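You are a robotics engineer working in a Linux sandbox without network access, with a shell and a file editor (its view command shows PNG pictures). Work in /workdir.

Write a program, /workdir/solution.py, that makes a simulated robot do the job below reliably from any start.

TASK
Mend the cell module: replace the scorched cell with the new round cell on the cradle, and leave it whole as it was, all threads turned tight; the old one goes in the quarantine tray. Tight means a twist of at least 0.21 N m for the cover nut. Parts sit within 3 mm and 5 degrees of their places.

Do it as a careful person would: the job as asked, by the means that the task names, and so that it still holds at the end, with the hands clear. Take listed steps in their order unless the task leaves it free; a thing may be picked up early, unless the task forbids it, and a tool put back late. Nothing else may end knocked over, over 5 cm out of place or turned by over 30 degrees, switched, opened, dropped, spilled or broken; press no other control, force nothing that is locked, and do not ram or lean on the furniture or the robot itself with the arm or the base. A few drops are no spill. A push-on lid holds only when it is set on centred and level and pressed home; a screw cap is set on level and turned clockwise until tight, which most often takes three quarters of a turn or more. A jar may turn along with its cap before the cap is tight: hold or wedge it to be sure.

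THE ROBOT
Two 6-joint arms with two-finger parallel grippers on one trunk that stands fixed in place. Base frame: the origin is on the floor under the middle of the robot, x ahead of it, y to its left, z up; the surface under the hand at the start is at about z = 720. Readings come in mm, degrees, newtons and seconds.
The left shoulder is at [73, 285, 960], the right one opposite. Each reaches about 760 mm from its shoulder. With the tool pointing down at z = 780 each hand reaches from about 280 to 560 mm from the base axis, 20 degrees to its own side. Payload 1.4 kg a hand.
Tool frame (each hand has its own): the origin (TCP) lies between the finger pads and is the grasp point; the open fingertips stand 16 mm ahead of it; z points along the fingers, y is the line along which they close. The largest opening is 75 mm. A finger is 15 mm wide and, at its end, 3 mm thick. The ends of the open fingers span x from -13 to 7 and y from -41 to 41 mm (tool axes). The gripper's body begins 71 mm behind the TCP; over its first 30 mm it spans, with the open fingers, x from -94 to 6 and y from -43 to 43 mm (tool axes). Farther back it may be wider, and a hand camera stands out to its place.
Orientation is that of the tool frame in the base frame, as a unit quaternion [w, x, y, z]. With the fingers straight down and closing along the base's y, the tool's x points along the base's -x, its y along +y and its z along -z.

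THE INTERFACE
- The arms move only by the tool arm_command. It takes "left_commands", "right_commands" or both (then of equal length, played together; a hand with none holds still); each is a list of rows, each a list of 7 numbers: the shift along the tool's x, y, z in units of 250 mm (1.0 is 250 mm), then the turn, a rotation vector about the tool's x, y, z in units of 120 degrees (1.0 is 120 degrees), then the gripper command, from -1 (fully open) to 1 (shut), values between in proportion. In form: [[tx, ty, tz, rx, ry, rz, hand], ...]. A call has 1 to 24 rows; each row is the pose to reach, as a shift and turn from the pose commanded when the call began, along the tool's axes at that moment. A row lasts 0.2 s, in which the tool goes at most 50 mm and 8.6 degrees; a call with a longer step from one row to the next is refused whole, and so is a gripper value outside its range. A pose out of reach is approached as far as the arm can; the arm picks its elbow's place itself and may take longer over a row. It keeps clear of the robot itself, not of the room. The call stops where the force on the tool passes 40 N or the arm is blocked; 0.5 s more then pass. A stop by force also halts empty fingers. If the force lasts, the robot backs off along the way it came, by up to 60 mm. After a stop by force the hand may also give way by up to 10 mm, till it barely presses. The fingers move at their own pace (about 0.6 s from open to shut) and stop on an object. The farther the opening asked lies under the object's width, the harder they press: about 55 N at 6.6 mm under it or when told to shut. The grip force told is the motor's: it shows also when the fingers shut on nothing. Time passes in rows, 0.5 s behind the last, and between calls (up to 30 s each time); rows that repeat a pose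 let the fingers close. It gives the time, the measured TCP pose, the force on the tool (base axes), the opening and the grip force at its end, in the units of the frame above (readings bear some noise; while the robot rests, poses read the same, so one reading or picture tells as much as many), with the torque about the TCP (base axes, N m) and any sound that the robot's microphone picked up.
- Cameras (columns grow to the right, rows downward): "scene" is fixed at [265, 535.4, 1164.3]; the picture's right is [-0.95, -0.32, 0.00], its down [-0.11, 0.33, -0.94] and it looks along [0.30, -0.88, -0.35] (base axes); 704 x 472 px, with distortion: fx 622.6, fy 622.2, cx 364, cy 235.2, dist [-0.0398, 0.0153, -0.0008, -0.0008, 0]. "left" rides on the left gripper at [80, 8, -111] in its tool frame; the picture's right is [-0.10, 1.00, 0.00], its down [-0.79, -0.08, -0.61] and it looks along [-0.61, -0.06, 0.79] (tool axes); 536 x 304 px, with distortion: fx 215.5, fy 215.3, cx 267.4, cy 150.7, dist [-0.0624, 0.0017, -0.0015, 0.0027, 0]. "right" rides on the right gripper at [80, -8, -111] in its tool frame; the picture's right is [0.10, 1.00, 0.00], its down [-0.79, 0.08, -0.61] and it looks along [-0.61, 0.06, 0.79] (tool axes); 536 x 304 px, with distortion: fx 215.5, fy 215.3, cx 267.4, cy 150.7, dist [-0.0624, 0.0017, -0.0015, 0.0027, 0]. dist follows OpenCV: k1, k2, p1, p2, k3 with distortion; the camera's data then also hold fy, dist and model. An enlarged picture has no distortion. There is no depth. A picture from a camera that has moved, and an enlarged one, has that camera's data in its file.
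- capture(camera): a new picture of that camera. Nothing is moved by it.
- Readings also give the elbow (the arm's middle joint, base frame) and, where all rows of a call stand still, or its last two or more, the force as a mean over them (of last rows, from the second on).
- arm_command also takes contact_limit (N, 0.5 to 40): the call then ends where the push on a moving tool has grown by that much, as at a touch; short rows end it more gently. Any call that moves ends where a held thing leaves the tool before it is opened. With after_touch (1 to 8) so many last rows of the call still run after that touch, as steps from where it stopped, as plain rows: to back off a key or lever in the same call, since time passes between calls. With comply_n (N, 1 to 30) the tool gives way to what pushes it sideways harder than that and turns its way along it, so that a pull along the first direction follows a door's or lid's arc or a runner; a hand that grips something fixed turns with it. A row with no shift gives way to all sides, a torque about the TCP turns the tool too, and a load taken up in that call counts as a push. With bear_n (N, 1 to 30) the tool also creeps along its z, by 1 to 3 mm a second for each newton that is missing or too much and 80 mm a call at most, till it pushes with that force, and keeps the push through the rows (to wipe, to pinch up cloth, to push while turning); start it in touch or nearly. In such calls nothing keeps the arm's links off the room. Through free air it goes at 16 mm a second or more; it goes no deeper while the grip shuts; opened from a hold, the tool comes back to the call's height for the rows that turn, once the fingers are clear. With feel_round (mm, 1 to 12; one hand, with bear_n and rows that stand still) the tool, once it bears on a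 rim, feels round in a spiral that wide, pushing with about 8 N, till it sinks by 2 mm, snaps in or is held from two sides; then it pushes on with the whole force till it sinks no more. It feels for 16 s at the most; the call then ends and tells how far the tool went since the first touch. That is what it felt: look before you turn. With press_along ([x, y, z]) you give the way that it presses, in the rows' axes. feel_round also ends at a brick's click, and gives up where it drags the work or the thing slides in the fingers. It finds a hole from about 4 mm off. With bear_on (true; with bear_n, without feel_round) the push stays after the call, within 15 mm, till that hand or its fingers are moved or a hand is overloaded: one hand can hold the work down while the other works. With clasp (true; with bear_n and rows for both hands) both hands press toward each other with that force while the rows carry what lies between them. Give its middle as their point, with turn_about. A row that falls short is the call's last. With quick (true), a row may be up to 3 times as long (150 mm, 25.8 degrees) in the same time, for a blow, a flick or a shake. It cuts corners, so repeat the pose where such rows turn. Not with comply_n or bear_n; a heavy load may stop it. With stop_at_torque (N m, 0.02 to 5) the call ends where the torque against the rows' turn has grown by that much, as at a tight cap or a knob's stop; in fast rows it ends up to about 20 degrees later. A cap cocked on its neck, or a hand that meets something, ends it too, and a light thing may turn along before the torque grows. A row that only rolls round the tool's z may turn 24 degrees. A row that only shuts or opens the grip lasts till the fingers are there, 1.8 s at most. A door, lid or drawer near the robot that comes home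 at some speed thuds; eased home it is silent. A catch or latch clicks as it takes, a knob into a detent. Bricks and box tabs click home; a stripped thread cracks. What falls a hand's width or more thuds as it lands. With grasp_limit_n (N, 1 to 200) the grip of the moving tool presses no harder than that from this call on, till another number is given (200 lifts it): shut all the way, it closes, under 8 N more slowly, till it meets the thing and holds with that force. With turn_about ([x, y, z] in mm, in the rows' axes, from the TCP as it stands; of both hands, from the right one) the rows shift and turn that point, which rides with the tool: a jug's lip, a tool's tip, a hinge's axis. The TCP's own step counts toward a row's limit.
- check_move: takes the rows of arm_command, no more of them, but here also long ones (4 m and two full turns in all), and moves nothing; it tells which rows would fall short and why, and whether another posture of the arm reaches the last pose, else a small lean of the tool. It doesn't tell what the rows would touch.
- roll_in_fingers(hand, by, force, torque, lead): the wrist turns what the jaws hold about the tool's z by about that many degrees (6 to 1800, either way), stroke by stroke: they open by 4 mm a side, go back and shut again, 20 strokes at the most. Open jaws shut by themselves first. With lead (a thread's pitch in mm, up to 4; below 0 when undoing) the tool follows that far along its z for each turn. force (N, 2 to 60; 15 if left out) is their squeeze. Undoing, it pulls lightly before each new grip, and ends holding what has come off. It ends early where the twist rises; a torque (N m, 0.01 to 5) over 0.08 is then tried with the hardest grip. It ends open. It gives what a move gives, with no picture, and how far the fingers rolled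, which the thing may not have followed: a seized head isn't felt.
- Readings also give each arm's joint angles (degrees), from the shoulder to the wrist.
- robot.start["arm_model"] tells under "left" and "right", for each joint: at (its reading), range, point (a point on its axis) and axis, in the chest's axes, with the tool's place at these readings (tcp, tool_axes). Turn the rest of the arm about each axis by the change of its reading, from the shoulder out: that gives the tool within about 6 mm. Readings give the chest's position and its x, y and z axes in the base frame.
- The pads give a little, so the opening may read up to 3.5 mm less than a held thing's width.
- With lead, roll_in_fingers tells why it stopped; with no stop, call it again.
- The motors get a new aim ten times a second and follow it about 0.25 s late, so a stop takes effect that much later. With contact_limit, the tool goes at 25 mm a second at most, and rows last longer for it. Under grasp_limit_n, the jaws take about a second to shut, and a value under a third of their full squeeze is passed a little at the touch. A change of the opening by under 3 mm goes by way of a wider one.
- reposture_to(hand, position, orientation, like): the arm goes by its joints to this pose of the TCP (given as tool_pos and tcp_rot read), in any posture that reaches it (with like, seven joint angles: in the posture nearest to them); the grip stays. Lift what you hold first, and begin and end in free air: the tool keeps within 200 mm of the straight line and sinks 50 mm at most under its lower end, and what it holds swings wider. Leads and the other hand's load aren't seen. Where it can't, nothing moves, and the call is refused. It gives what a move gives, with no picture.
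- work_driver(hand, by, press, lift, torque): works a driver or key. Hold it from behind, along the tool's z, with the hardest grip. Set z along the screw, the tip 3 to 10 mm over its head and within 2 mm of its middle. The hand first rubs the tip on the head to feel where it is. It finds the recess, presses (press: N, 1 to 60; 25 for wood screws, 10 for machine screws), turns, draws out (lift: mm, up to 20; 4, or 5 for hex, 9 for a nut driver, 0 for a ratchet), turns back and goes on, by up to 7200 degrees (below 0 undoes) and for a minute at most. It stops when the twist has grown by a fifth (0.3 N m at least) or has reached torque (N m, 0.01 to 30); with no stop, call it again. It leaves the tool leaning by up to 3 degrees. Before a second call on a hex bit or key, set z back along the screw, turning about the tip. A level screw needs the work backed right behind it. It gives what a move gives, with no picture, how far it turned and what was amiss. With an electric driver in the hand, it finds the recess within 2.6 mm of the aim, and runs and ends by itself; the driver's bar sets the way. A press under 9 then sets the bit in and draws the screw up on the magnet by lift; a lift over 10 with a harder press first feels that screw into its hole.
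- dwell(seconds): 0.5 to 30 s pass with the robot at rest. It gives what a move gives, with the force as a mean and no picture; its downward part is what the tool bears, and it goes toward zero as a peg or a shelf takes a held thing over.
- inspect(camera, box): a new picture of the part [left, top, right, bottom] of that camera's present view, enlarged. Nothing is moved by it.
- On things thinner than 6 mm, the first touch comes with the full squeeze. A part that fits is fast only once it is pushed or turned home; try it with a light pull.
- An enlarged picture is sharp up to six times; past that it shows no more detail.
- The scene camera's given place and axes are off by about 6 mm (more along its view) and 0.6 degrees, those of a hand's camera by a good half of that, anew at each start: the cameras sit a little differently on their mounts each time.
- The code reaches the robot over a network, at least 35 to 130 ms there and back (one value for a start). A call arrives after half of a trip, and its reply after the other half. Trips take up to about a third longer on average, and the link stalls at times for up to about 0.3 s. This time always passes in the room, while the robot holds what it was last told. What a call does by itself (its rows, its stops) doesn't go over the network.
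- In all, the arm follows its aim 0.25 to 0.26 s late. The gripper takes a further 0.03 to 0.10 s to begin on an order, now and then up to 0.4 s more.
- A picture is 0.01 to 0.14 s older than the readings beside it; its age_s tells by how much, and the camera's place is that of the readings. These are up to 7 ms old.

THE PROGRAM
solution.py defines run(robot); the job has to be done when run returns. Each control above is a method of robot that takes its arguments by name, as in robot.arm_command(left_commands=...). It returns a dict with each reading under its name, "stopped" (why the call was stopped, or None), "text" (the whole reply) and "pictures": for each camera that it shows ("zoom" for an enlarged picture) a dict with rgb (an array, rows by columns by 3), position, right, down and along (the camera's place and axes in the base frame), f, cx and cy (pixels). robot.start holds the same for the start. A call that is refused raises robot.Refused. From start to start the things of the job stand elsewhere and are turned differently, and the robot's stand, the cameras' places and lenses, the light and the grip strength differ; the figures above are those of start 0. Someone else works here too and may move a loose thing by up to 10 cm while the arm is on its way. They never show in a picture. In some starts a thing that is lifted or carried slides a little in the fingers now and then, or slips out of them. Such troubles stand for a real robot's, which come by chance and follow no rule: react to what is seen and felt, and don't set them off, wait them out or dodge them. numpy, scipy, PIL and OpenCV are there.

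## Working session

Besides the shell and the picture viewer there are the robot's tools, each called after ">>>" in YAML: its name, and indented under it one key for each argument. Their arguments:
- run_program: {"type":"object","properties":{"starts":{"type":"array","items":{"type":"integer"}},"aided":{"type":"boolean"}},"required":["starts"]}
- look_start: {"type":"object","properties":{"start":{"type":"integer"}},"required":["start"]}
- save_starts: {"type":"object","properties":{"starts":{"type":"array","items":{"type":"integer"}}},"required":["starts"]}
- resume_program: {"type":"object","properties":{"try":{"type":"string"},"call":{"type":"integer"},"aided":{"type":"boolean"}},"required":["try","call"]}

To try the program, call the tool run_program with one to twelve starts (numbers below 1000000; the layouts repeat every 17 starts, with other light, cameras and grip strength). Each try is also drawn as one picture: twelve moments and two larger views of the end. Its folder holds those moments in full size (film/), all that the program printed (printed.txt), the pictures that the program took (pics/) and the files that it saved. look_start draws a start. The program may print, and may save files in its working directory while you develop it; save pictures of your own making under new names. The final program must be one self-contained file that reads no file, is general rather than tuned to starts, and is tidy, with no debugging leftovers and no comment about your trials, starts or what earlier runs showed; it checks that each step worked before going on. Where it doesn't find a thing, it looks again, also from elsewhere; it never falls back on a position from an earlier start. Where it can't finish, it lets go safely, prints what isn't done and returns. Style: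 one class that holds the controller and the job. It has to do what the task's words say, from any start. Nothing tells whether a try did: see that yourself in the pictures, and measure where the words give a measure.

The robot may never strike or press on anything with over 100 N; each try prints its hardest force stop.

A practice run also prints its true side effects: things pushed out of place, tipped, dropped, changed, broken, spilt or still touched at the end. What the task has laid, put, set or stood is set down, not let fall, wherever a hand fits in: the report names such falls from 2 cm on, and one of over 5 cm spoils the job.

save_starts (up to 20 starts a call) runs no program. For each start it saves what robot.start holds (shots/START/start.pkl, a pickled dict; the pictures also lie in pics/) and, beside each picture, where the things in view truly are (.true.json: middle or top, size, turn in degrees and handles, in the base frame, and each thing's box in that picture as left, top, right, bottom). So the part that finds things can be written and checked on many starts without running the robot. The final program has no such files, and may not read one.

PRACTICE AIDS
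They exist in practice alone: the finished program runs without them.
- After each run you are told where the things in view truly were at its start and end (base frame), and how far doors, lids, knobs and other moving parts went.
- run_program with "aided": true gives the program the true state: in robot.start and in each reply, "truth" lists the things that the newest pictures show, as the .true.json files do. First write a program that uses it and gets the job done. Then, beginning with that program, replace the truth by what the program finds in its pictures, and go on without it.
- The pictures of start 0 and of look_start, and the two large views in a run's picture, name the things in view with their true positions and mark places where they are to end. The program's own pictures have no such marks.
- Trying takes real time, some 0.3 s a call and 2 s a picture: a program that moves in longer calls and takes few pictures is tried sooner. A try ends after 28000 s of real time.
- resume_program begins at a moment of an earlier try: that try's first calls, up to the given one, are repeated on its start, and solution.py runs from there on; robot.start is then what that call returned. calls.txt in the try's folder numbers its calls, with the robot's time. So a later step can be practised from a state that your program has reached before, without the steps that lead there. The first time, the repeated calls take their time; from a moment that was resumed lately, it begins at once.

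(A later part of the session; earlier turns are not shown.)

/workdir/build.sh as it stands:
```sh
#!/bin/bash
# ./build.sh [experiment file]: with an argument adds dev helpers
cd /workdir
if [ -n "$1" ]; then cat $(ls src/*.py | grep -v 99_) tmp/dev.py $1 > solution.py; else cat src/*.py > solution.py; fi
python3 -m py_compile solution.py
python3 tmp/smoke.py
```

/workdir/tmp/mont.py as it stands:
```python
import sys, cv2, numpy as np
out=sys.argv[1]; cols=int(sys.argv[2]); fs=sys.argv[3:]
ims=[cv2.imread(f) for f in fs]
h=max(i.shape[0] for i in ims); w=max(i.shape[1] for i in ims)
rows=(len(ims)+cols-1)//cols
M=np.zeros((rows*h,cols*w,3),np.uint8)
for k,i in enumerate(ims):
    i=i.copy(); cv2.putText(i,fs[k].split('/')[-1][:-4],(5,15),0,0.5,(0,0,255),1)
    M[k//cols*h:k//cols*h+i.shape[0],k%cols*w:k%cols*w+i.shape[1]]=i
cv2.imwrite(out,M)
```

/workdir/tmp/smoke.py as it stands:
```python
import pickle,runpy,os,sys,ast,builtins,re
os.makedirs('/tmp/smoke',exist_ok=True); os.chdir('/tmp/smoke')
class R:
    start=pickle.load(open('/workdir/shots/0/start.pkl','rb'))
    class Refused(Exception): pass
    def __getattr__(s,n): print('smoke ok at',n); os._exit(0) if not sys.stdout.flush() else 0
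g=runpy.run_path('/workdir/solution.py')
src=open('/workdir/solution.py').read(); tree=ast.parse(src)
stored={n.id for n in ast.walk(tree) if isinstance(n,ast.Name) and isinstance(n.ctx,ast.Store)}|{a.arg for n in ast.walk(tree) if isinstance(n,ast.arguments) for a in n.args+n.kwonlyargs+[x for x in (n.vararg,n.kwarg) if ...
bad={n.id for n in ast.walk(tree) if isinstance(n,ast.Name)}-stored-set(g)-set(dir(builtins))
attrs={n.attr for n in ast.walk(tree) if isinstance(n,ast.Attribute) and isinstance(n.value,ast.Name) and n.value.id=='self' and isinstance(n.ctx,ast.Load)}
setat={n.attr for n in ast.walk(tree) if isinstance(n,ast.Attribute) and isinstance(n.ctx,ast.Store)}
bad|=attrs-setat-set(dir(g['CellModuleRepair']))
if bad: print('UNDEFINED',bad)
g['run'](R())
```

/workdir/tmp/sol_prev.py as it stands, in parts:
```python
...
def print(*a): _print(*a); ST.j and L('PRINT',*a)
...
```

```bash
cd /workdir && cat src/75_nuts.py src/52_find.py
```

```text
    # ------------------------------------------------------------ the nuts

    def headings(self, arm, name, foot, grasp):
        """The longest run of headings at which a hand fits to a nut with the elbow well bent, and the elbow's angles."""
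        yaws = heading(foot - arm.root) + np.arange(-110, 111, 5.0)
        tools = np.array([frame(turn(Z * yaw), foot + 2 * Z) for yaw in yaws]) @ grasp.pose
        elbow = np.nan_to_num(solve(arm, shift(z=20) @ tools)[:, 2])
        good = (self.ease(arm, name, tools, grasp.opening, 20)[0] > 4) & (elbow > 39)
        run = max(np.split(np.arange(len(yaws)), np.flatnonzero(~good)), key=len)[1:]
        return yaws[run], elbow[run]

    def strokes(self, name):
        """The work on a nut: the arm and the lean that give the longest strokes, and how far the nut has risen."""
        foot, choices = carry(self.things["module"].pose, (NUTS[name], 0, LID_TOP)), []
        for arm in self.arms:
            for lean in (8, 13, 18, 24, 30, 36, 42, 48):
                yaws, elbow = self.headings(arm, name, foot, nut_grasp(lean))
                if len(yaws) > 8:
                    choices.append((np.ptp(yaws) - 1.5 * lean + 3 * min(52, elbow.max()), arm, nut_grasp(lean), yaws.mean()))
        if not choices:
            raise Trouble(f"no arm can turn the {name}")
        _, arm, grasp, yaw = max(choices, key=lambda choice: choice[0])
        rise = self.things[name].pose[2, 3] - LID_TOP if name in self.fitted() else THREAD
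        return SimpleNamespace(name=name, arm=arm, grasp=grasp, foot=foot, rise=rise, yaw=yaw)

    def find_stud(self, work):
        """See where the stud leaves the lid, and set the ends of the strokes and the last heading that is far from stretched."""
        work.foot = carry(self.module_seen(work.arm), (NUTS[work.name], 0, LID_TOP))
        yaws, elbow = self.headings(work.arm, work.name, work.foot, work.grasp)
        if len(yaws) < 6:
            raise Trouble(f"there is no room to turn the {work.name}")
        work.low, work.high, work.easy = yaws[0], yaws[-1], yaws[elbow > min(54, elbow.max() - 2)][-1]

    @staticmethod
    def nut_tool(work, above=0.0, yaw=None):
        """The tool's pose at a nut on its stud."""
        return frame(turn(Z * (work.yaw if yaw is None else yaw)), work.foot + Z * (work.rise + above)) @ work.grasp.pose

    def sweep(self, work, yaw, opening=None, above=0.0, step=19.0):
        """Swing the hand about the stud to a heading: with the fingers opened, or else turning the nut.

        It goes slower where the arm's big joints have to move much, since they would rock the module.
        """
        climb, shares = 0.0 if opening else PITCH * (yaw - work.yaw) / 360, np.linspace(0, 1, 60)

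        def joints(shares):
            return solve(work.arm, np.array([self.nut_tool(work, above + share * climb, work.yaw + share * (yaw - work.yaw))
                                             for share in shares]))

        moves = np.abs(np.diff(joints(shares)[:, :5], axis=0)).max(1)
        if not np.isfinite(moves).all():
            raise Trouble(f"the hand cannot follow the {work.name}")
        rows = np.r_[0, np.cumsum(np.maximum(moves / (8.0 if opening else 3.5), abs(yaw - work.yaw) / 59 / step) + 1e-6)]
        count = int(rows[-1]) + 1
        shares = np.interp(np.r_[0.3, np.arange(1, count), count - 0.3, count] / count, rows / rows[-1], shares)
        if not self.follow(work.arm, joints(shares), opening, quick=step > 8):
            raise Trouble(f"the hand was stopped at the {work.name}: {self.reason}")
        work.yaw, work.rise = yaw, work.rise + climb
        if work.name in self.fitted():
            self.things[work.name].pose[2, 3] = LID_TOP + work.rise

    def come_to_nut(self, work):
        """Bring the open fingers round a nut on its stud."""
        self.grip(work.arm, work.grasp.opening + 4)
        self.go(work.arm, solve(work.arm, self.nut_tool(work, 30)))
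        self.find_stud(work)
        self.move(work.arm, self.nut_tool(work))

    def regrip(self, work, end):
        """Open, swing back to the "low" or "high" end of the strokes and close on the nut again."""
        arm = work.arm
        if norm((self.tool(arm) - self.nut_tool(work))[:2, 3]) > 3:
            self.let_go(arm, work.grasp.opening)
            self.find_stud(work)
            self.move(arm, self.nut_tool(work))
        self.sweep(work, getattr(work, end), work.grasp.opening)
        if not self.settle(arm, self.nut_tool(work), across=1.8, depth=2.5, tilt=2.5, tries=4):
            self.anchor(arm)
            self.find_stud(work)
            self.move(arm, self.nut_tool(work))
            self.settle(arm, self.nut_tool(work), across=1.8, depth=2.5, tilt=2.5, tries=4)
        self.close(arm, work.name, work.grasp)

    def leave_nut(self, work):
        self.let_go(work.arm, work.grasp.opening + 4)
        self.move(work.arm, self.nut_tool(work, 22))

    def comes_off(self, work):
        """Pull lightly at the gripped nut; True if the hand parts from the module, which may be lifted along."""
        arm, start = work.arm, self.tool(work.arm)

        def height():
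            seen = self.examine(arm, "module")
            return self.tool(arm)[2, 3] - (work.foot if seen is None else carry(seen, (NUTS[work.name], 0, LID_TOP)))[2]

        before = height()
        self.move(arm, shift(z=12.5) @ start)
        if self.tool(arm)[2, 3] - start[2, 3] > 4.5 and height() - before > 5:
            return True
        self.move(arm, start, 5)
        return False

    def remove_nut(self, name):
        if name in self.fitted():
            work = self.strokes(name)
            self.come_to_nut(work)
            while True:
                if work.rise > 2 * THREAD:
                    raise Trouble(f"the {name} does not come off")
                self.regrip(work, "low")
                grasp = inv(self.tool(work.arm)) @ self.nut_tool(work) @ inv(work.grasp.pose)
                self.sweep(work, work.high)
                if work.rise > THREAD - 0.3 and self.comes_off(work):
                    break
            self.hold(work.arm, name, work.grasp, self.tool(work.arm) @ grasp)
            self.move(work.arm, self.nut_tool(work, 20))
            self.check_hold(work.arm)
            self.put_aside(work.arm)
        if self.things[name].place == "lost":
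            self.search(name)

    def start_nut(self, work):
        """Fetch a nut, set it on its stud and turn it till its thread has caught."""
        arm, grasp, middle = work.arm, work.grasp, work.yaw
        self.fetch(work.name, lambda: [(frame(None, work.foot + Z * THREAD), 0.0)], [grasp] + nut_grasps(), last=(arm, grasp))
        for attempt in range(5):
            work.yaw, work.rise, work.grasp = middle, THREAD, grasp
            self.go(arm, solve(arm, self.nut_tool(work, 22)))
            self.find_stud(work)
            work.yaw = work.easy
            self.go(arm, solve(arm, self.nut_tool(work, 22)))
            self.check_hold(arm)
            tool = inv(arm.held.grasp)
            work.grasp = grasp._replace(pose=spin(-Z * heading(-tool[:3, 0])) @ tool)
            seat = inv(self.things["module"].pose) @ self.nut_tool(work) @ arm.held.grasp
            work.foot = self.line_up(arm, seat, STUD_TOP - LID_TOP - THREAD, 0.4 * attempt * (attempt > 1))[:3, 3] - Z * THREAD
            for above in (0, -7):
                self.move(arm, self.nut_tool(work, above), 2)
            self.sweep(work, work.low, above=-8, step=7)
            if not self.comes_off(work):
                arm.held, work.grasp = None, grasp
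                return self.note(work.name, shift(NUTS[work.name], 0, LID_TOP + work.rise), "module", nut_on_stud(NUTS[work.name]))
        raise Trouble(f"the {work.name} does not catch on its stud")

    def fit_nut(self, name):
        """Run a nut down till it is about to bear: tightened alone, it would lever the lid up."""
        work, clear = self.strokes(name), 0.5 if set(NUTS) - {name} < set(self.fitted()) else 0.15
        if name in self.fitted():
            self.come_to_nut(work)
        else:
            self.start_nut(work)
        while work.rise > clear + 0.03:
            self.regrip(work, "high")
            self.sweep(work, max(work.low, work.high - 360 * (work.rise - clear) / PITCH))
            self.drag.setdefault(name, []).append(work.arm.moment[2])
        self.leave_nut(work)

    def turns_along(self, work, start):
        """Whether the module has turned away from this pose with the nut."""
        seen = self.examine(work.arm, "module")
        return seen is not None and wrap(heading(start[:3, 0]) - heading(seen[:3, 0])) > 4

    def tighten(self, name, torque):
        """Turn a nut in small steps till it resists with this torque over what it took to run it down."""
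        work, drag = self.strokes(name), np.clip(np.median(self.drag.get(name, 0)), WRIST_FRICTION, 0.3)
        self.come_to_nut(work)
        while work.rise > -2.5:
            self.regrip(work, "high")
            felt, looked, start = [0.0], work.yaw, self.things["module"].pose
            while work.yaw > work.low + 2:
                step = 2.5 if len(felt) < 4 else np.clip(100 * (torque - felt[-1]), 3, 20)
                self.sweep(work, max(work.low, work.yaw - step), above=-5, step=4)
                felt.append(work.arm.moment[2] - drag)
                if min(felt[-2:]) > torque or felt[-1] > torque + 0.12:
                    return self.leave_nut(work)
                if felt[-1] > 0.7 * TIGHT and looked - work.yaw > 15:
                    looked = work.yaw
                    if self.turns_along(work, start):
                        self.leave_nut(work)
                        if max(felt) > TIGHT:
                            return
                        raise Trouble(f"the module turns along before the {name} is tight")
            self.let_go(work.arm, work.grasp.opening)
        raise Trouble(f"the {name} does not get tight")


def level(x, y, yaw=0.0, height=0.0):
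    """An upright pose at some height over the table."""
    return frame(turn(Z * yaw), (x, y, TABLE + height))


def painted(rgb, paint):
    """Which colours count as red, green, brown, yellow or black."""
    if paint == "black":
        return ~painted(rgb, "red") & ~painted(rgb, "green")
    low, high, strength = {"red": (-16, 12, 0.42), "green": (85, 165, 0.25), "brown": (14, 52, 0.3),
                           "yellow": (36, 64, 0.5)}[paint]
    hue, purity, value = cv2.cvtColor(np.float32(rgb).reshape(-1, 1, 3) / 255, cv2.COLOR_RGB2HSV)[:, 0].T
    return ((low < wrap(hue)) & (wrap(hue) < high) & (purity > strength) & (value > 0.07)).reshape(np.shape(rgb)[:-1])


def at_height(view, point, height):
    """Where the camera's ray through a point meets a level."""
    eye = view.pose[:3, 3]
    return eye + (point - eye) * (height - eye[2]) / (point[2] - eye[2])


def paint_share(view, poses, heights, paint, screens=()):
    """For cells at these poses, how much of the side that faces the camera shows this paint at these heights."""
    poses = np.asarray(poses)
    eye = carry(inv(poses), view.pose[:3, 3][None])[:, 0]
    around = np.arctan2(eye[:, 1], eye[:, 0])[:, None, None] + np.radians([-35, 0, 35])[:, None]
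    spots = np.stack(np.broadcast_arrays(16 * np.cos(around), 16 * np.sin(around), np.array(heights, float)), -1)
    points = carry(poses, spots.reshape(len(poses), -1, 3))
    local = carry(inv(view.pose), points)
    shown = in_sight(view, local) & unscreened(points, view.pose[:3, 3], screens)
    return (painted(colours(view, project(view, local)), paint) & shown).sum(1) / np.maximum(shown.sum(1), 2)


def cell_likeness(view, poses, body, screens=()):
    """For each pose, how well the picture shows there a cell's red band, its body in this paint and its black band."""
    red, middle, black = (paint_share(view, poses, heights, paint, screens)
                          for heights, paint in (((29, 19), "red"), ((7, -2, -11), body), ((-22, -30), "black")))
    return red * middle * (0.5 + 0.5 * black)


def lying(place, yaw):
    """The pose of a cell that lies with its red end toward yaw."""
    return frame(turn(Z * yaw) @ turn(Y * 90), place)


def standing(place, red_up):
    return frame(np.eye(3) if red_up else turn(X * 180), place)


def cell_guesses(view, body, centre, half, floor=0.0, screens=()):
    """The likeliest poses of a cell, lying or standing, at the patches of its body's paint."""
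    rgb, shown, grid = plan_view(view, TABLE + 30, centre, half, 2.0)
    guesses = []
    for patch in blobs(painted(rgb, body) & shown, grid, 25, 1200):
        toward, poses = unit(view.pose[:3, 3] - patch.middle), []
        for pose in [lying((0, 0, 16), yaw) for yaw in range(0, 360, 15)] + [standing((0, 0, 35), up) for up in (True, False)]:
            skin = 12 * unit(np.cross(pose[:3, 2], np.cross(toward, pose[:3, 2]))) - 2 * pose[:3, 2]
            poses.append(frame(pose[:3, :3], at_height(view, patch.middle, TABLE + floor + pose[2, 3] + skin[2]) - skin))
        likeness = cell_likeness(view, poses, body, screens)
        best = [np.argmax(likeness[:-2] + 0.3 * (np.roll(likeness[:-2], 1) + np.roll(likeness[:-2], -1))), -2, -1]
        guesses += [(likeness[index], poses[index]) for index in best if likeness[index] > 0.3]
    return [pose for _, pose in sorted(guesses, key=lambda guess: -guess[0])[:5]]


def nut_guesses(view, centre, half):
    """Poses of a nut standing on the table at the dark patches of about its size."""
    rgb, shown, grid = plan_view(view, TABLE + 14, centre, half, 1.5)
    grey = rgb.max(2)
    ground = cv2.morphologyEx(grey, cv2.MORPH_CLOSE, np.ones((35, 35), np.uint8))
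    dark = cv2.morphologyEx(((grey < 0.72 * ground) & shown).astype(np.uint8), cv2.MORPH_OPEN, np.ones((5, 5), np.uint8))
    patches = blobs(dark, grid, 130, 1500)
    smears = [NUT_HEIGHT * norm(patch.middle[:2] - view.pose[:2, 3]) / (view.pose[2, 3] - TABLE) for patch in patches]
    return [level(*patch.middle[:2]) for patch, smear in zip(patches, smears) if patch.length < max(50, 35 + smear)]


def tray_guesses(view, centre, half):
    """Poses of the tray at the large yellow patches."""
    rgb, shown, grid = plan_view(view, TABLE + 22, centre, half, 4.0)
    guesses = []
    for patch in blobs(painted(rgb, "yellow") & shown, grid, 300, 1900):
        middle, size, yaw = cv2.minAreaRect(patch.points[:, :2].astype(np.float32))
        if 50 < min(size) and max(size) < 210:
            guesses += [level(*middle, yaw + quarter) for quarter in (0, 90)]
    return guesses


def tone(rgb):
    """Brightness and warmth of colours."""
    total = rgb.sum(-1) + 1
    return np.stack([np.log(total), (rgb[..., 0] - rgb[..., 2]) / total], -1)


def table_map(views, module):
    """A grid of the table's level, where bare table was seen on it, and where something brighter was."""
    plans = [plan_view(view, TABLE, (600, 0), 650, 5.0) for view in views]
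    grid = plans[0][2]
    beside = np.abs(distance(BASE, carry(inv(module), grid)) - 40) < 25
    bare, bright = np.zeros((2,) + beside.shape, bool)
    for hand in {view.hand for view in views}:
        own = [(tone(cv2.blur(rgb, (3, 3))), shown, view) for (rgb, shown, _), view in zip(plans, views) if view.hand == hand]
        samples = np.vstack([tones[shown & beside & unscreened(grid, view.pose[:3, 3], [(WHOLE, module)], 8)]
                             for tones, shown, view in own])
        for tones, shown, _ in own if len(samples) else ():
            light, warmth = np.moveaxis(tones - np.median(samples, 0), -1, 0)
            bare |= shown & (np.abs(warmth) < 0.017) & (light > -0.6) & (light < 0.45)
            bright |= shown & (light > 0.25) & (warmth > 0.017)
    bare = cv2.morphologyEx(bare.astype(np.uint8), cv2.MORPH_OPEN, np.ones((5, 5), np.uint8))
    labels = cv2.connectedComponents(bare)[1]
    return grid, (bare > 0) & np.isin(labels, labels[beside]), bright


def board_guesses(grid, bare, bright):
    """Poses of the instruction board at the long straight borders that have table before them and white behind."""
    rim = (cv2.dilate(bare.astype(np.uint8), np.ones((3, 3), np.uint8)) > 0) & ~bare
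    rim &= cv2.dilate((bright & ~bare).astype(np.uint8), np.ones((3, 3), np.uint8)) > 0
    pixels, guesses = np.argwhere(rim), []
    for _ in range(5):
        best = np.zeros(len(pixels), bool)
        for yaw in np.arange(-80.0, 81, 1.5):
            back = turn(Z * yaw) @ X
            behind = np.clip(pixels + np.round(3 * back[1::-1]).astype(int), 0, len(bare) - 1)
            depth = np.where(bare[tuple(behind.T)], -1e3, grid[tuple(pixels.T)] @ back)
            counts = np.convolve(np.histogram(depth, np.arange(200, 1100, 4))[0], np.ones(3), "same")
            near = np.abs(depth - 202 - 4 * counts.argmax()) < 6
            if near.sum() > best.sum():
                best, facing = near, yaw
        if best.sum() < 25:
            break
        pose = level(*grid[tuple(pixels[best].T)].mean(0)[:2], facing - 90)
        along = carry(inv(pose), grid[tuple(pixels[best].T)])[:, 0]
        middles = np.arange(along.min() - 200, along.max() + 200, 5)
        counts = (np.abs(along - middles[:, None]) < 208).sum(1)
        fitting = middles[counts >= counts.max() - 1]
        guesses += [pose @ shift(x) @ spin(-X * BOARD_LEAN) for x in np.linspace(fitting[0], fitting[-1], 3)]
        pixels = pixels[~best]
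    return guesses
```

```bash
cd /workdir && python3 tmp/mont.py tmp/m.png 2 runs/044_start41/view0.png runs/044_start41/view1.png runs/044_start41/view3.png runs/044_start41/view4.png; python3 -c "
from PIL import Image
print(Image.open('/workdir/tmp/m.png').size, Image.open('/workdir/runs/044_start41/view0.png').size)"; cat tmp/e2.py
```

```text
(1072, 612) (536, 306)
def pic(j,arm,pts,name):
    v=j.snap(arm,pts,6); draw(v,None,name+'.png'); keep(v,name)
    _print(name,[(t['centre'],t['yaw'],t['tilt']) for n in('cell comb','contact bridge') for t in ST.truth.get(n,[])])
def run(robot):
    j=load_state(robot,'/workdir/runs/042_start41/s7.pkl'); ST.j=j; ST.calls=451
    j.call('dwell',seconds=0.5)
    for a in j.arms: j.anchor(a)
    arm=j.arms[0]; P=j.things['lid'].pose=level(457,478,-88,-LID_BOTTOM)
    g=Grasp(spin(Z*180)@from_above(92,5),54.,75.)
    j.take(arm,'lid',g)
    Q=level(360,478,-88,-84); T=Q@inv(arm.held.grasp)
    j.move(arm,shift(z=45)@T); j.move(arm,shift(z=6)@T); j.lower(arm,Q); j.release(arm)
    j.note('comb',P,shape=LID)
    pts=carry(P,[(x,y,z) for x in(-72,72) for y in(-27,27) for z in(80,100)])
    V=j.viewpoints(arm,pts,12000,50,130,10); eye=(forward(arm,V)@arm.mount)[:,:3,3]; e=unit(carry(inv(P),eye)-90*Z)
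    for n,d in enumerate(((0,0,1),(0,1,.25),(0,-1,.25),(-1,0,.6),(1,0,.6))):
        j.go(arm,V[(e@unit(np.array(d,float))).argmax()]); pic(j,arm,carry(P,corners(COMB)),'all%d'%n); pic(j,arm,pts,'view%d'%n)
    j.calls=ST.calls; save_state(j,'s7b.pkl'); _print(ST.calls)
```

View /workdir/tmp/m.png

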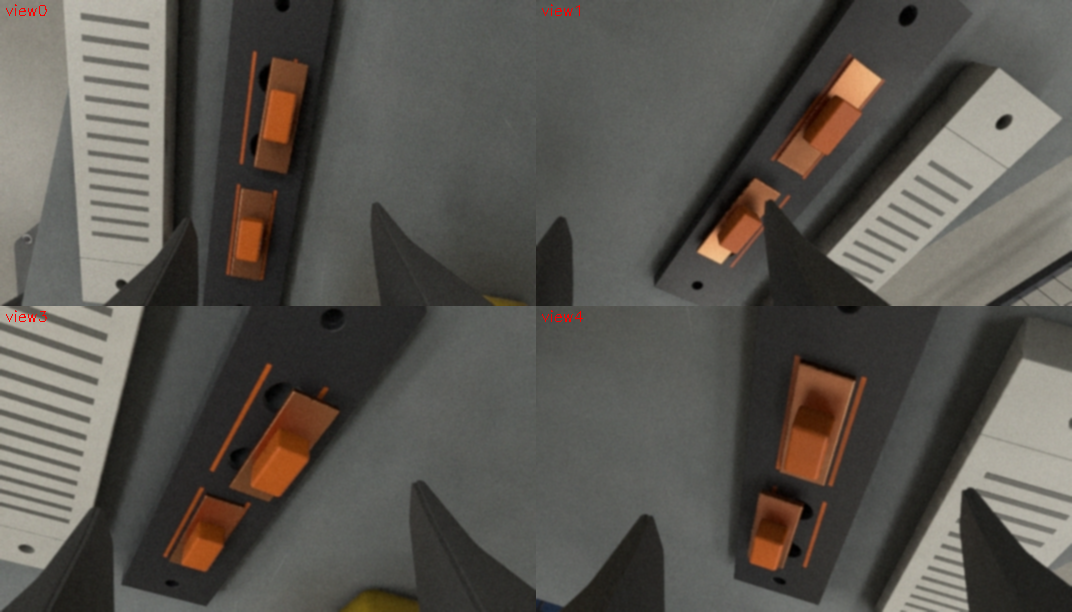

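```bash
cd /workdir && ./build.sh && wc -l solution.py && tail -5 solution.py
```

```text
smoke ok at reposture_to
2118 solution.py
        print("Not done: " + ", ".join(what for what, _ in steps) if steps else "The module is mended.")


def run(robot):
    CellModuleRepair(robot).work()
```

>>> run_program:
  starts: [51,52,53,54]

```text
start 51: the program ran to its end; ended at 1338 s after 705 calls; force stops 0; side effects: none; picture: runs/045_start51/film.png
truly, at the start (base frame, mm): module base middle [480.0, -216.0, 776.0], turned -123.0 degrees; round cell middle [511.0, -168.0, 765.0], turned -123.0 degrees; round cell middle [470.0, -231.0, 765.0], turned -123.0 degrees; round cell middle [450.0, -263.0, 765.0], turned -123.0 degrees; round cell middle [631.0, -333.0, 741.0], turned 16.0 degrees; cell comb middle [480.0, -216.0, 798.0], turned -123.0 degrees; module cover middle [480.0, -216.0, 814.0], turned -123.0 degrees; cover nut middle [531.0, -137.0, 833.0], turned -123.0 degrees; cover nut middle [429.0, -295.0, 833.0], turned -123.0 degrees; scorched cell middle [490.0, -200.0, 765.0], turned -123.0 degrees; bin top [590.0, -23.0, 724.0], turned -162.0 degrees; quarantine tray middle [590.0, -23.0, 737.0], turned -162.0 degrees; cradle middle [631.0, -333.0, 726.0], turned -74.0 degrees
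truly, at the end (base frame, mm): module base middle [482.0, -216.0, 776.0], turned -122.0 degrees; round cell middle [511.0, -169.0, 765.0], turned -122.0 degrees; round cell middle [472.0, -232.0, 765.0], turned -122.0 degrees; round cell middle [453.0, -263.0, 765.0], turned -122.0 degrees; round cell middle [492.0, -201.0, 765.0], turned 16.0 degrees; cell comb middle [482.0, -216.0, 798.0], turned -121.0 degrees; module cover middle [482.0, -216.0, 814.0], turned -121.0 degrees; cover nut middle [531.0, -136.0, 833.0], turned 130.0 degrees; cover nut middle [432.0, -296.0, 833.0], turned 15.0 degrees; scorched cell middle [598.0, -26.0, 759.0], turned -153.0 degrees; bin top [590.0, -23.0, 724.0], turned -162.0 degrees; cradle middle [631.0, -333.0, 726.0], turned -75.0 degrees
The module is mended.

start 52: the program ran to its end; ended at 1088 s after 675 calls; force stops 0; side effects: none; picture: runs/045_start52/film.png
truly, at the start (base frame, mm): module base middle [529.0, -126.0, 776.0], turned -72.0 degrees; round cell middle [511.0, -72.0, 765.0], turned -72.0 degrees; round cell middle [535.0, -143.0, 765.0], turned -72.0 degrees; round cell middle [546.0, -179.0, 765.0], turned -72.0 degrees; round cell middle [410.0, -393.0, 741.0], turned 17.0 degrees; cell comb middle [529.0, -126.0, 798.0], turned -72.0 degrees; module cover middle [529.0, -126.0, 814.0], turned -72.0 degrees; cover nut middle [500.0, -36.0, 833.0], turned -72.0 degrees; cover nut middle [558.0, -215.0, 833.0], turned -72.0 degrees; scorched cell middle [523.0, -108.0, 765.0], turned -72.0 degrees; bin top [452.0, 100.0, 724.0], turned -32.0 degrees; cradle middle [410.0, -393.0, 726.0], turned -73.0 degrees; quarantine tray middle [452.0, 100.0, 737.0], turned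 -32.0 degrees
truly, at the end (base frame, mm): module base middle [528.0, -125.0, 776.0], turned -72.0 degrees; round cell middle [510.0, -72.0, 765.0], turned -72.0 degrees; round cell middle [534.0, -143.0, 765.0], turned -72.0 degrees; round cell middle [545.0, -179.0, 765.0], turned -72.0 degrees; round cell middle [410.0, -393.0, 741.0], turned 17.0 degrees; cell comb middle [528.0, -125.0, 798.0], turned -72.0 degrees; module cover middle [528.0, -125.0, 814.0], turned -72.0 degrees; cover nut middle [330.0, 194.0, 729.0], turned -63.0 degrees; cover nut middle [537.0, -184.0, 833.0], turned 153.0 degrees; scorched cell middle [522.0, -108.0, 765.0], turned -72.0 degrees; bin top [452.0, 100.0, 724.0], turned -32.0 degrees; cradle middle [410.0, -393.0, 726.0], turned -73.0 degrees; quarantine tray middle [452.0, 100.0, 737.0], turned -32.0 degrees
Trouble with taking the right nut off: the fingers missed the right nut
Trouble with taking the right nut off: the right nut is nowhere to be seen
Trouble with taking the right nut off: the right nut is nowhere to be seen
Trouble with taking the right nut off: the right nut is nowhere to be seen
Trouble with taking the right nut off: the right nut is nowhere to be seen
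Not done: taking the right nut off, taking the lid off, finding the scorched cell, putting the scorched cell in the tray, fitting the new cell, putting the lid back, putting the left nut back, putting the right nut back, tightening the right nut, tightening the left nut, tightening the right nut, checking the job

start 53: the program ran to its end; ended at 1428 s after 750 calls; force stops 0; side effects: none; picture: runs/045_start53/film.png
truly, at the start (base frame, mm): module base middle [518.0, -346.0, 776.0], turned -101.0 degrees; round cell middle [529.0, -291.0, 765.0], turned -101.0 degrees; round cell middle [515.0, -365.0, 765.0], turned -101.0 degrees; round cell middle [508.0, -401.0, 765.0], turned -101.0 degrees; round cell middle [675.0, -348.0, 741.0], turned 23.0 degrees; cell comb middle [518.0, -346.0, 798.0], turned -101.0 degrees; module cover middle [518.0, -346.0, 814.0], turned -101.0 degrees; cover nut middle [536.0, -254.0, 833.0], turned -101.0 degrees; cover nut middle [501.0, -439.0, 833.0], turned -101.0 degrees; scorched cell middle [522.0, -328.0, 765.0], turned -101.0 degrees; bin top [458.0, -9.0, 724.0], turned 20.0 degrees; quarantine tray middle [458.0, -9.0, 737.0], turned 20.0 degrees
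truly, at the end (base frame, mm): module base middle [512.0, -345.0, 776.0], turned -101.0 degrees; round cell middle [522.0, -290.0, 765.0], turned -101.0 degrees; round cell middle [508.0, -364.0, 765.0], turned -102.0 degrees; round cell middle [501.0, -401.0, 765.0], turned -101.0 degrees; round cell middle [515.0, -327.0, 765.0], turned 55.0 degrees; cell comb middle [512.0, -346.0, 798.0], turned -101.0 degrees; module cover middle [512.0, -346.0, 814.0], turned -101.0 degrees; cover nut middle [530.0, -253.0, 833.0], turned -7.0 degrees; cover nut middle [494.0, -437.0, 833.0], turned 29.0 degrees; scorched cell middle [458.0, -11.0, 759.0], turned 130.0 degrees; bin top [458.0, -9.0, 724.0], turned 20.0 degrees
The module is mended.

start 54: the program ran to its end; ended at 1562 s after 765 calls; force stops 0; side effects: none; picture: runs/045_start54/film.png
truly, at the start (base frame, mm): module base middle [493.0, -118.0, 776.0], turned -108.0 degrees; round cell middle [511.0, -64.0, 765.0], turned -108.0 degrees; round cell middle [488.0, -136.0, 765.0], turned -108.0 degrees; round cell middle [476.0, -171.0, 765.0], turned -108.0 degrees; round cell middle [461.0, -465.0, 741.0], turned 21.0 degrees; cell comb middle [493.0, -118.0, 798.0], turned -108.0 degrees; module cover middle [493.0, -118.0, 814.0], turned -108.0 degrees; cover nut middle [522.0, -28.0, 833.0], turned -108.0 degrees; cover nut middle [465.0, -207.0, 833.0], turned -108.0 degrees; scorched cell middle [499.0, -100.0, 765.0], turned -108.0 degrees; bin top [525.0, 155.0, 724.0], turned -90.0 degrees; quarantine tray middle [525.0, 155.0, 737.0], turned -90.0 degrees; cradle middle [461.0, -465.0, 726.0], turned -69.0 degrees; leaflet middle [715.0, -192.0, 853.0],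 turned -101.0 degrees
truly, at the end (base frame, mm): module base middle [491.0, -116.0, 776.0], turned -107.0 degrees; round cell middle [507.0, -63.0, 765.0], turned -107.0 degrees; round cell middle [485.0, -134.0, 765.0], turned -107.0 degrees; round cell middle [474.0, -170.0, 765.0], turned -107.0 degrees; round cell middle [496.0, -99.0, 765.0], turned 141.0 degrees; cell comb middle [491.0, -116.0, 798.0], turned -107.0 degrees; module cover middle [491.0, -116.0, 814.0], turned -107.0 degrees; cover nut middle [519.0, -26.0, 833.0], turned -121.0 degrees; cover nut middle [463.0, -206.0, 833.0], turned 61.0 degrees; scorched cell middle [533.0, 127.0, 759.0], turned -141.0 degrees; bin top [525.0, 155.0, 724.0], turned -90.0 degrees; cradle middle [457.0, -468.0, 726.0], turned -73.0 degrees; quarantine tray middle [525.0, 155.0, 737.0], turned -90.0 degrees
Trouble with checking the job: the module lacks its left nut
Trouble with checking the job: the module lacks its left nut
Trouble with checking the job: the module lacks its left nut
Trouble with checking the job: the module lacks its left nut
Trouble with checking the job: the module lacks its left nut
Not done: checking the job
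```

```bash
cd /workdir; ls runs/045_start52 runs/045_start52/film; ls runs/045_start52/pics | wc -l; cut -c1-200 runs/045_start52/calls.txt | sed -n '195,275p' | cut -c1-150
```

```text
runs/045_start52:
calls.txt
film
film.png
pics
printed.txt
solution.py

runs/045_start52/film:
00_0s.png
01_30s.png
02_89s.png
03_129s.png
04_196s.png
05_255s.png
06_356s.png
07_443s.png
08_618s.png
09_760s.png
10_988s.png
11_1088s.png
772
195 577.1 s arm_command
196 580.4 s arm_command
197 585.2 s arm_command
198 586.2 s arm_command
199 587.2 s arm_command
200 588.3 s arm_command
201 593.7 s arm_command
202 597.1 s arm_command
203 602.9 s arm_command
204 604.0 s arm_command
205 609.4 s arm_command
206 612.7 s arm_command
207 617.7 s arm_command
208 618.7 s arm_command
209 619.9 s arm_command
210 625.2 s arm_command
211 628.6 s arm_command
212 628.7 s inspect
213 630.3 s arm_command
214 631.2 s arm_command
215 637.0 s arm_command
216 638.0 s arm_command
217 639.1 s arm_command
218 644.5 s arm_command
219 647.8 s arm_command
220 647.9 s inspect
221 649.6 s arm_command
222 649.6 s inspect
223 651.2 s arm_command
224 652.2 s arm_command
225 654.2 s arm_command
226 654.2 s inspect
227 655.3 s arm_command
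228 660.0 s arm_command
229 661.0 s arm_command
230 661.9 s arm_command
231 662.9 s arm_command
232 664.0 s arm_command
233 664.8 s reposture_to
234 666.3 s arm_command
235 667.0 s reposture_to
236 668.2 s arm_command
237 671.0 s arm_command
238 674.6 s arm_command
239 674.6 s inspect
240 674.8 s inspect
241 675.1 s inspect
242 675.6 s capture
243 676.1 s inspect
244 676.2 s inspect
245 676.4 s inspect
246 676.5 s inspect
247 676.6 s inspect
248 676.7 s inspect
249 681.1 s arm_command
250 681.2 s capture
251 681.5 s inspect
252 681.7 s inspect
253 681.8 s inspect
254 685.5 s arm_command
255 685.6 s capture
256 686.0 s inspect
257 686.6 s inspect
258 686.7 s inspect
259 686.9 s inspect
260 687.0 s inspect
261 687.1 s inspect
262 687.2 s inspect
263 690.7 s arm_command
264 690.7 s capture
265 691.1 s inspect
266 694.2 s arm_command
267 694.2 s capture
268 694.6 s inspect
269 694.7 s inspect
270 694.8 s inspect
271 694.9 s inspect
272 695.0 s inspect
273 695.2 s inspect
274 698.8 s arm_command
275 700.2 s arm_command
```

View /workdir/runs/045_start52/film.png

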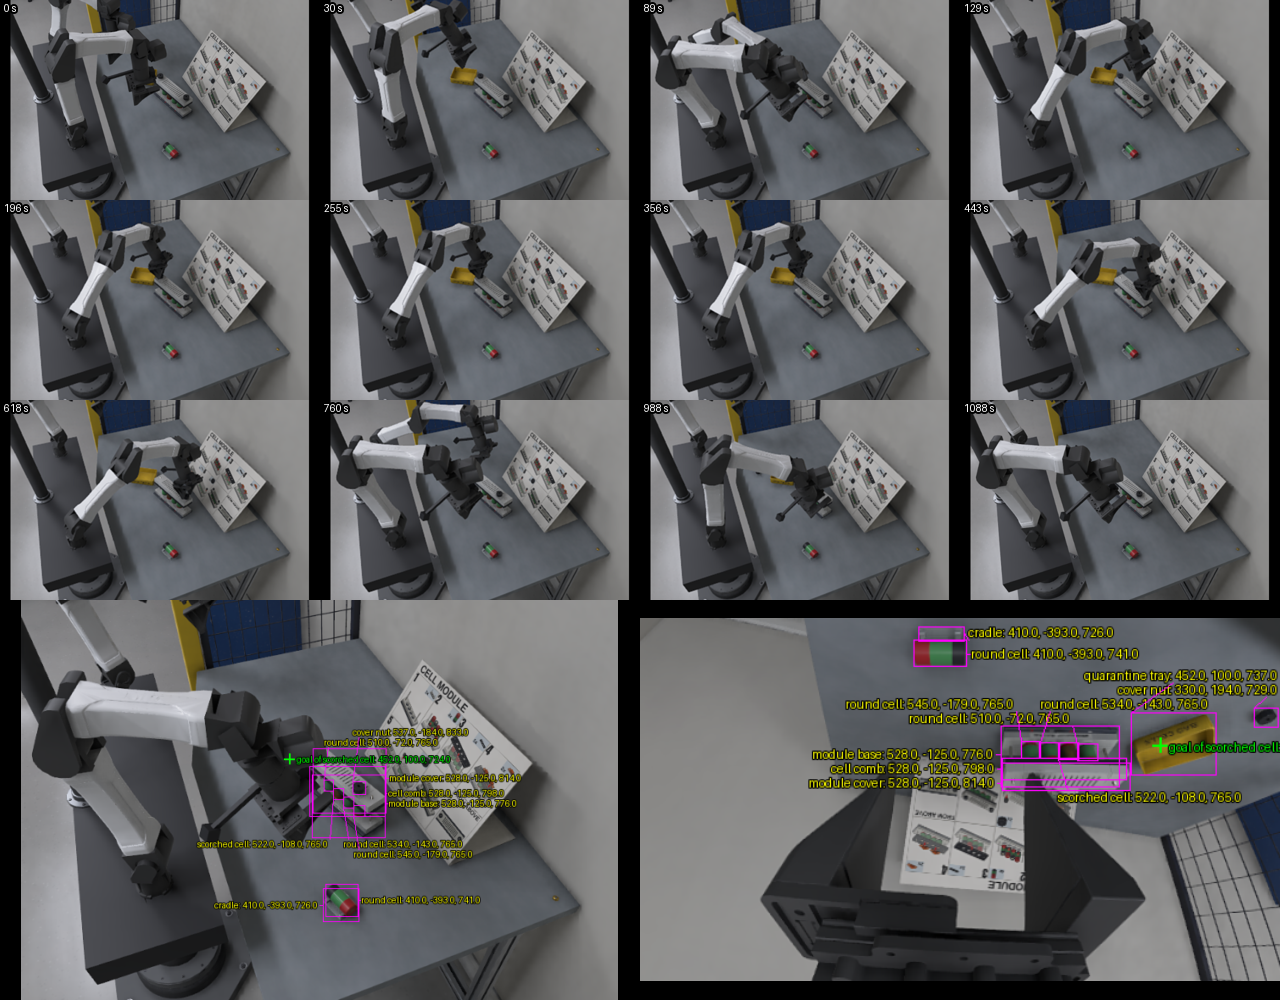

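```bash
cd /workdir && ls runs/045_start52/pics | head -90 | tr '\n' ' '; echo; grep -nE "inspect|capture" runs/045_start52/calls.txt | sed -n '1,200p' | awk '{print NR, $0}' | awk '$2 ~ /^(1[6-9][0-9]|2[0-4][0-9]):/' | tr '\n' ';'; echo; head -c 600 runs/045_start52/pics/$(ls runs/045_start52/pics | sed -n 101p)
```

```text
000_left.json 000_left.png 000_right.json 000_right.png 000_scene.json 000_scene.png 004_zoom.json 004_zoom.png 007_zoom.json 007_zoom.png 008_left.json 008_left.png 009_zoom.json 009_zoom.png 010_zoom.json 010_zoom.png 012_left.json 012_left.png 014_zoom.json 014_zoom.png 016_left.json 016_left.png 017_zoom.json 017_zoom.png 020_left.json 020_left.png 021_zoom.json 021_zoom.png 023_left.json 023_left.png 024_zoom.json 024_zoom.png 027_right.json 027_right.png 028_zoom.json 028_zoom.png 030_right.json 030_right.png 031_zoom.json 031_zoom.png 034_right.json 034_right.png 035_zoom.json 035_zoom.png 037_right.json 037_right.png 038_zoom.json 038_zoom.png 042_zoom.json 042_zoom.png 045_zoom.json 045_zoom.png 048_zoom.json 048_zoom.png 051_zoom.json 051_zoom.png 055_zoom.json 055_zoom.png 059_zoom.json 059_zoom.png 063_zoom.json 063_zoom.png 066_zoom.json 066_zoom.png 069_zoom.json 069_zoom.png 072_zoom.json 072_zoom.png 076_zoom.json 076_zoom.png 080_zoom.json 080_zoom.png 084_zoom.json 084_zoom.png 155_zoom.json 155_zoom.png 162_zoom.json 162_zoom.png 165_zoom.json 165_zoom.png 167_zoom.json 167_zoom.png 169_zoom.json 169_zoom.png 176_zoom.json 176_zoom.png 180_zoom.json 180_zoom.png 252_zoom.json 252_zoom.png 
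42 212:212 628.7 s inspect;43 220:220 647.9 s inspect;44 222:222 649.6 s inspect;45 226:226 654.2 s inspect;46 239:239 674.6 s inspect;47 240:240 674.8 s inspect;48 241:241 675.1 s inspect;49 242:242 675.6 s capture;50 243:243 676.1 s inspect;51 244:244 676.2 s inspect;52 245:245 676.4 s inspect;53 246:246 676.5 s inspect;54 247:247 676.6 s inspect;55 248:248 676.7 s inspect;
{"position": [380.6, 21.0, 1058.4], "right": [0.5838, 0.7996, 0.1401], "down": [0.4795, -0.479, 0.7354], "along": [0.6551, -0.3622, -0.6631], "f": 1255.7, "cx": 672.4, "cy": 19.2, "age_s": 0.048}
```

```bash
cd /workdir && F=$(ls runs/045_start52/pics/*.png | grep -v 000_ | sed -n '41,49p'); echo $F; python3 tmp/mont.py tmp/m.png 3 $F
```

```text
runs/045_start52/pics/180_zoom.png runs/045_start52/pics/252_zoom.png runs/045_start52/pics/260_zoom.png runs/045_start52/pics/262_zoom.png runs/045_start52/pics/267_zoom.png runs/045_start52/pics/280_zoom.png runs/045_start52/pics/281_zoom.png runs/045_start52/pics/282_zoom.png runs/045_start52/pics/283_right.png
```

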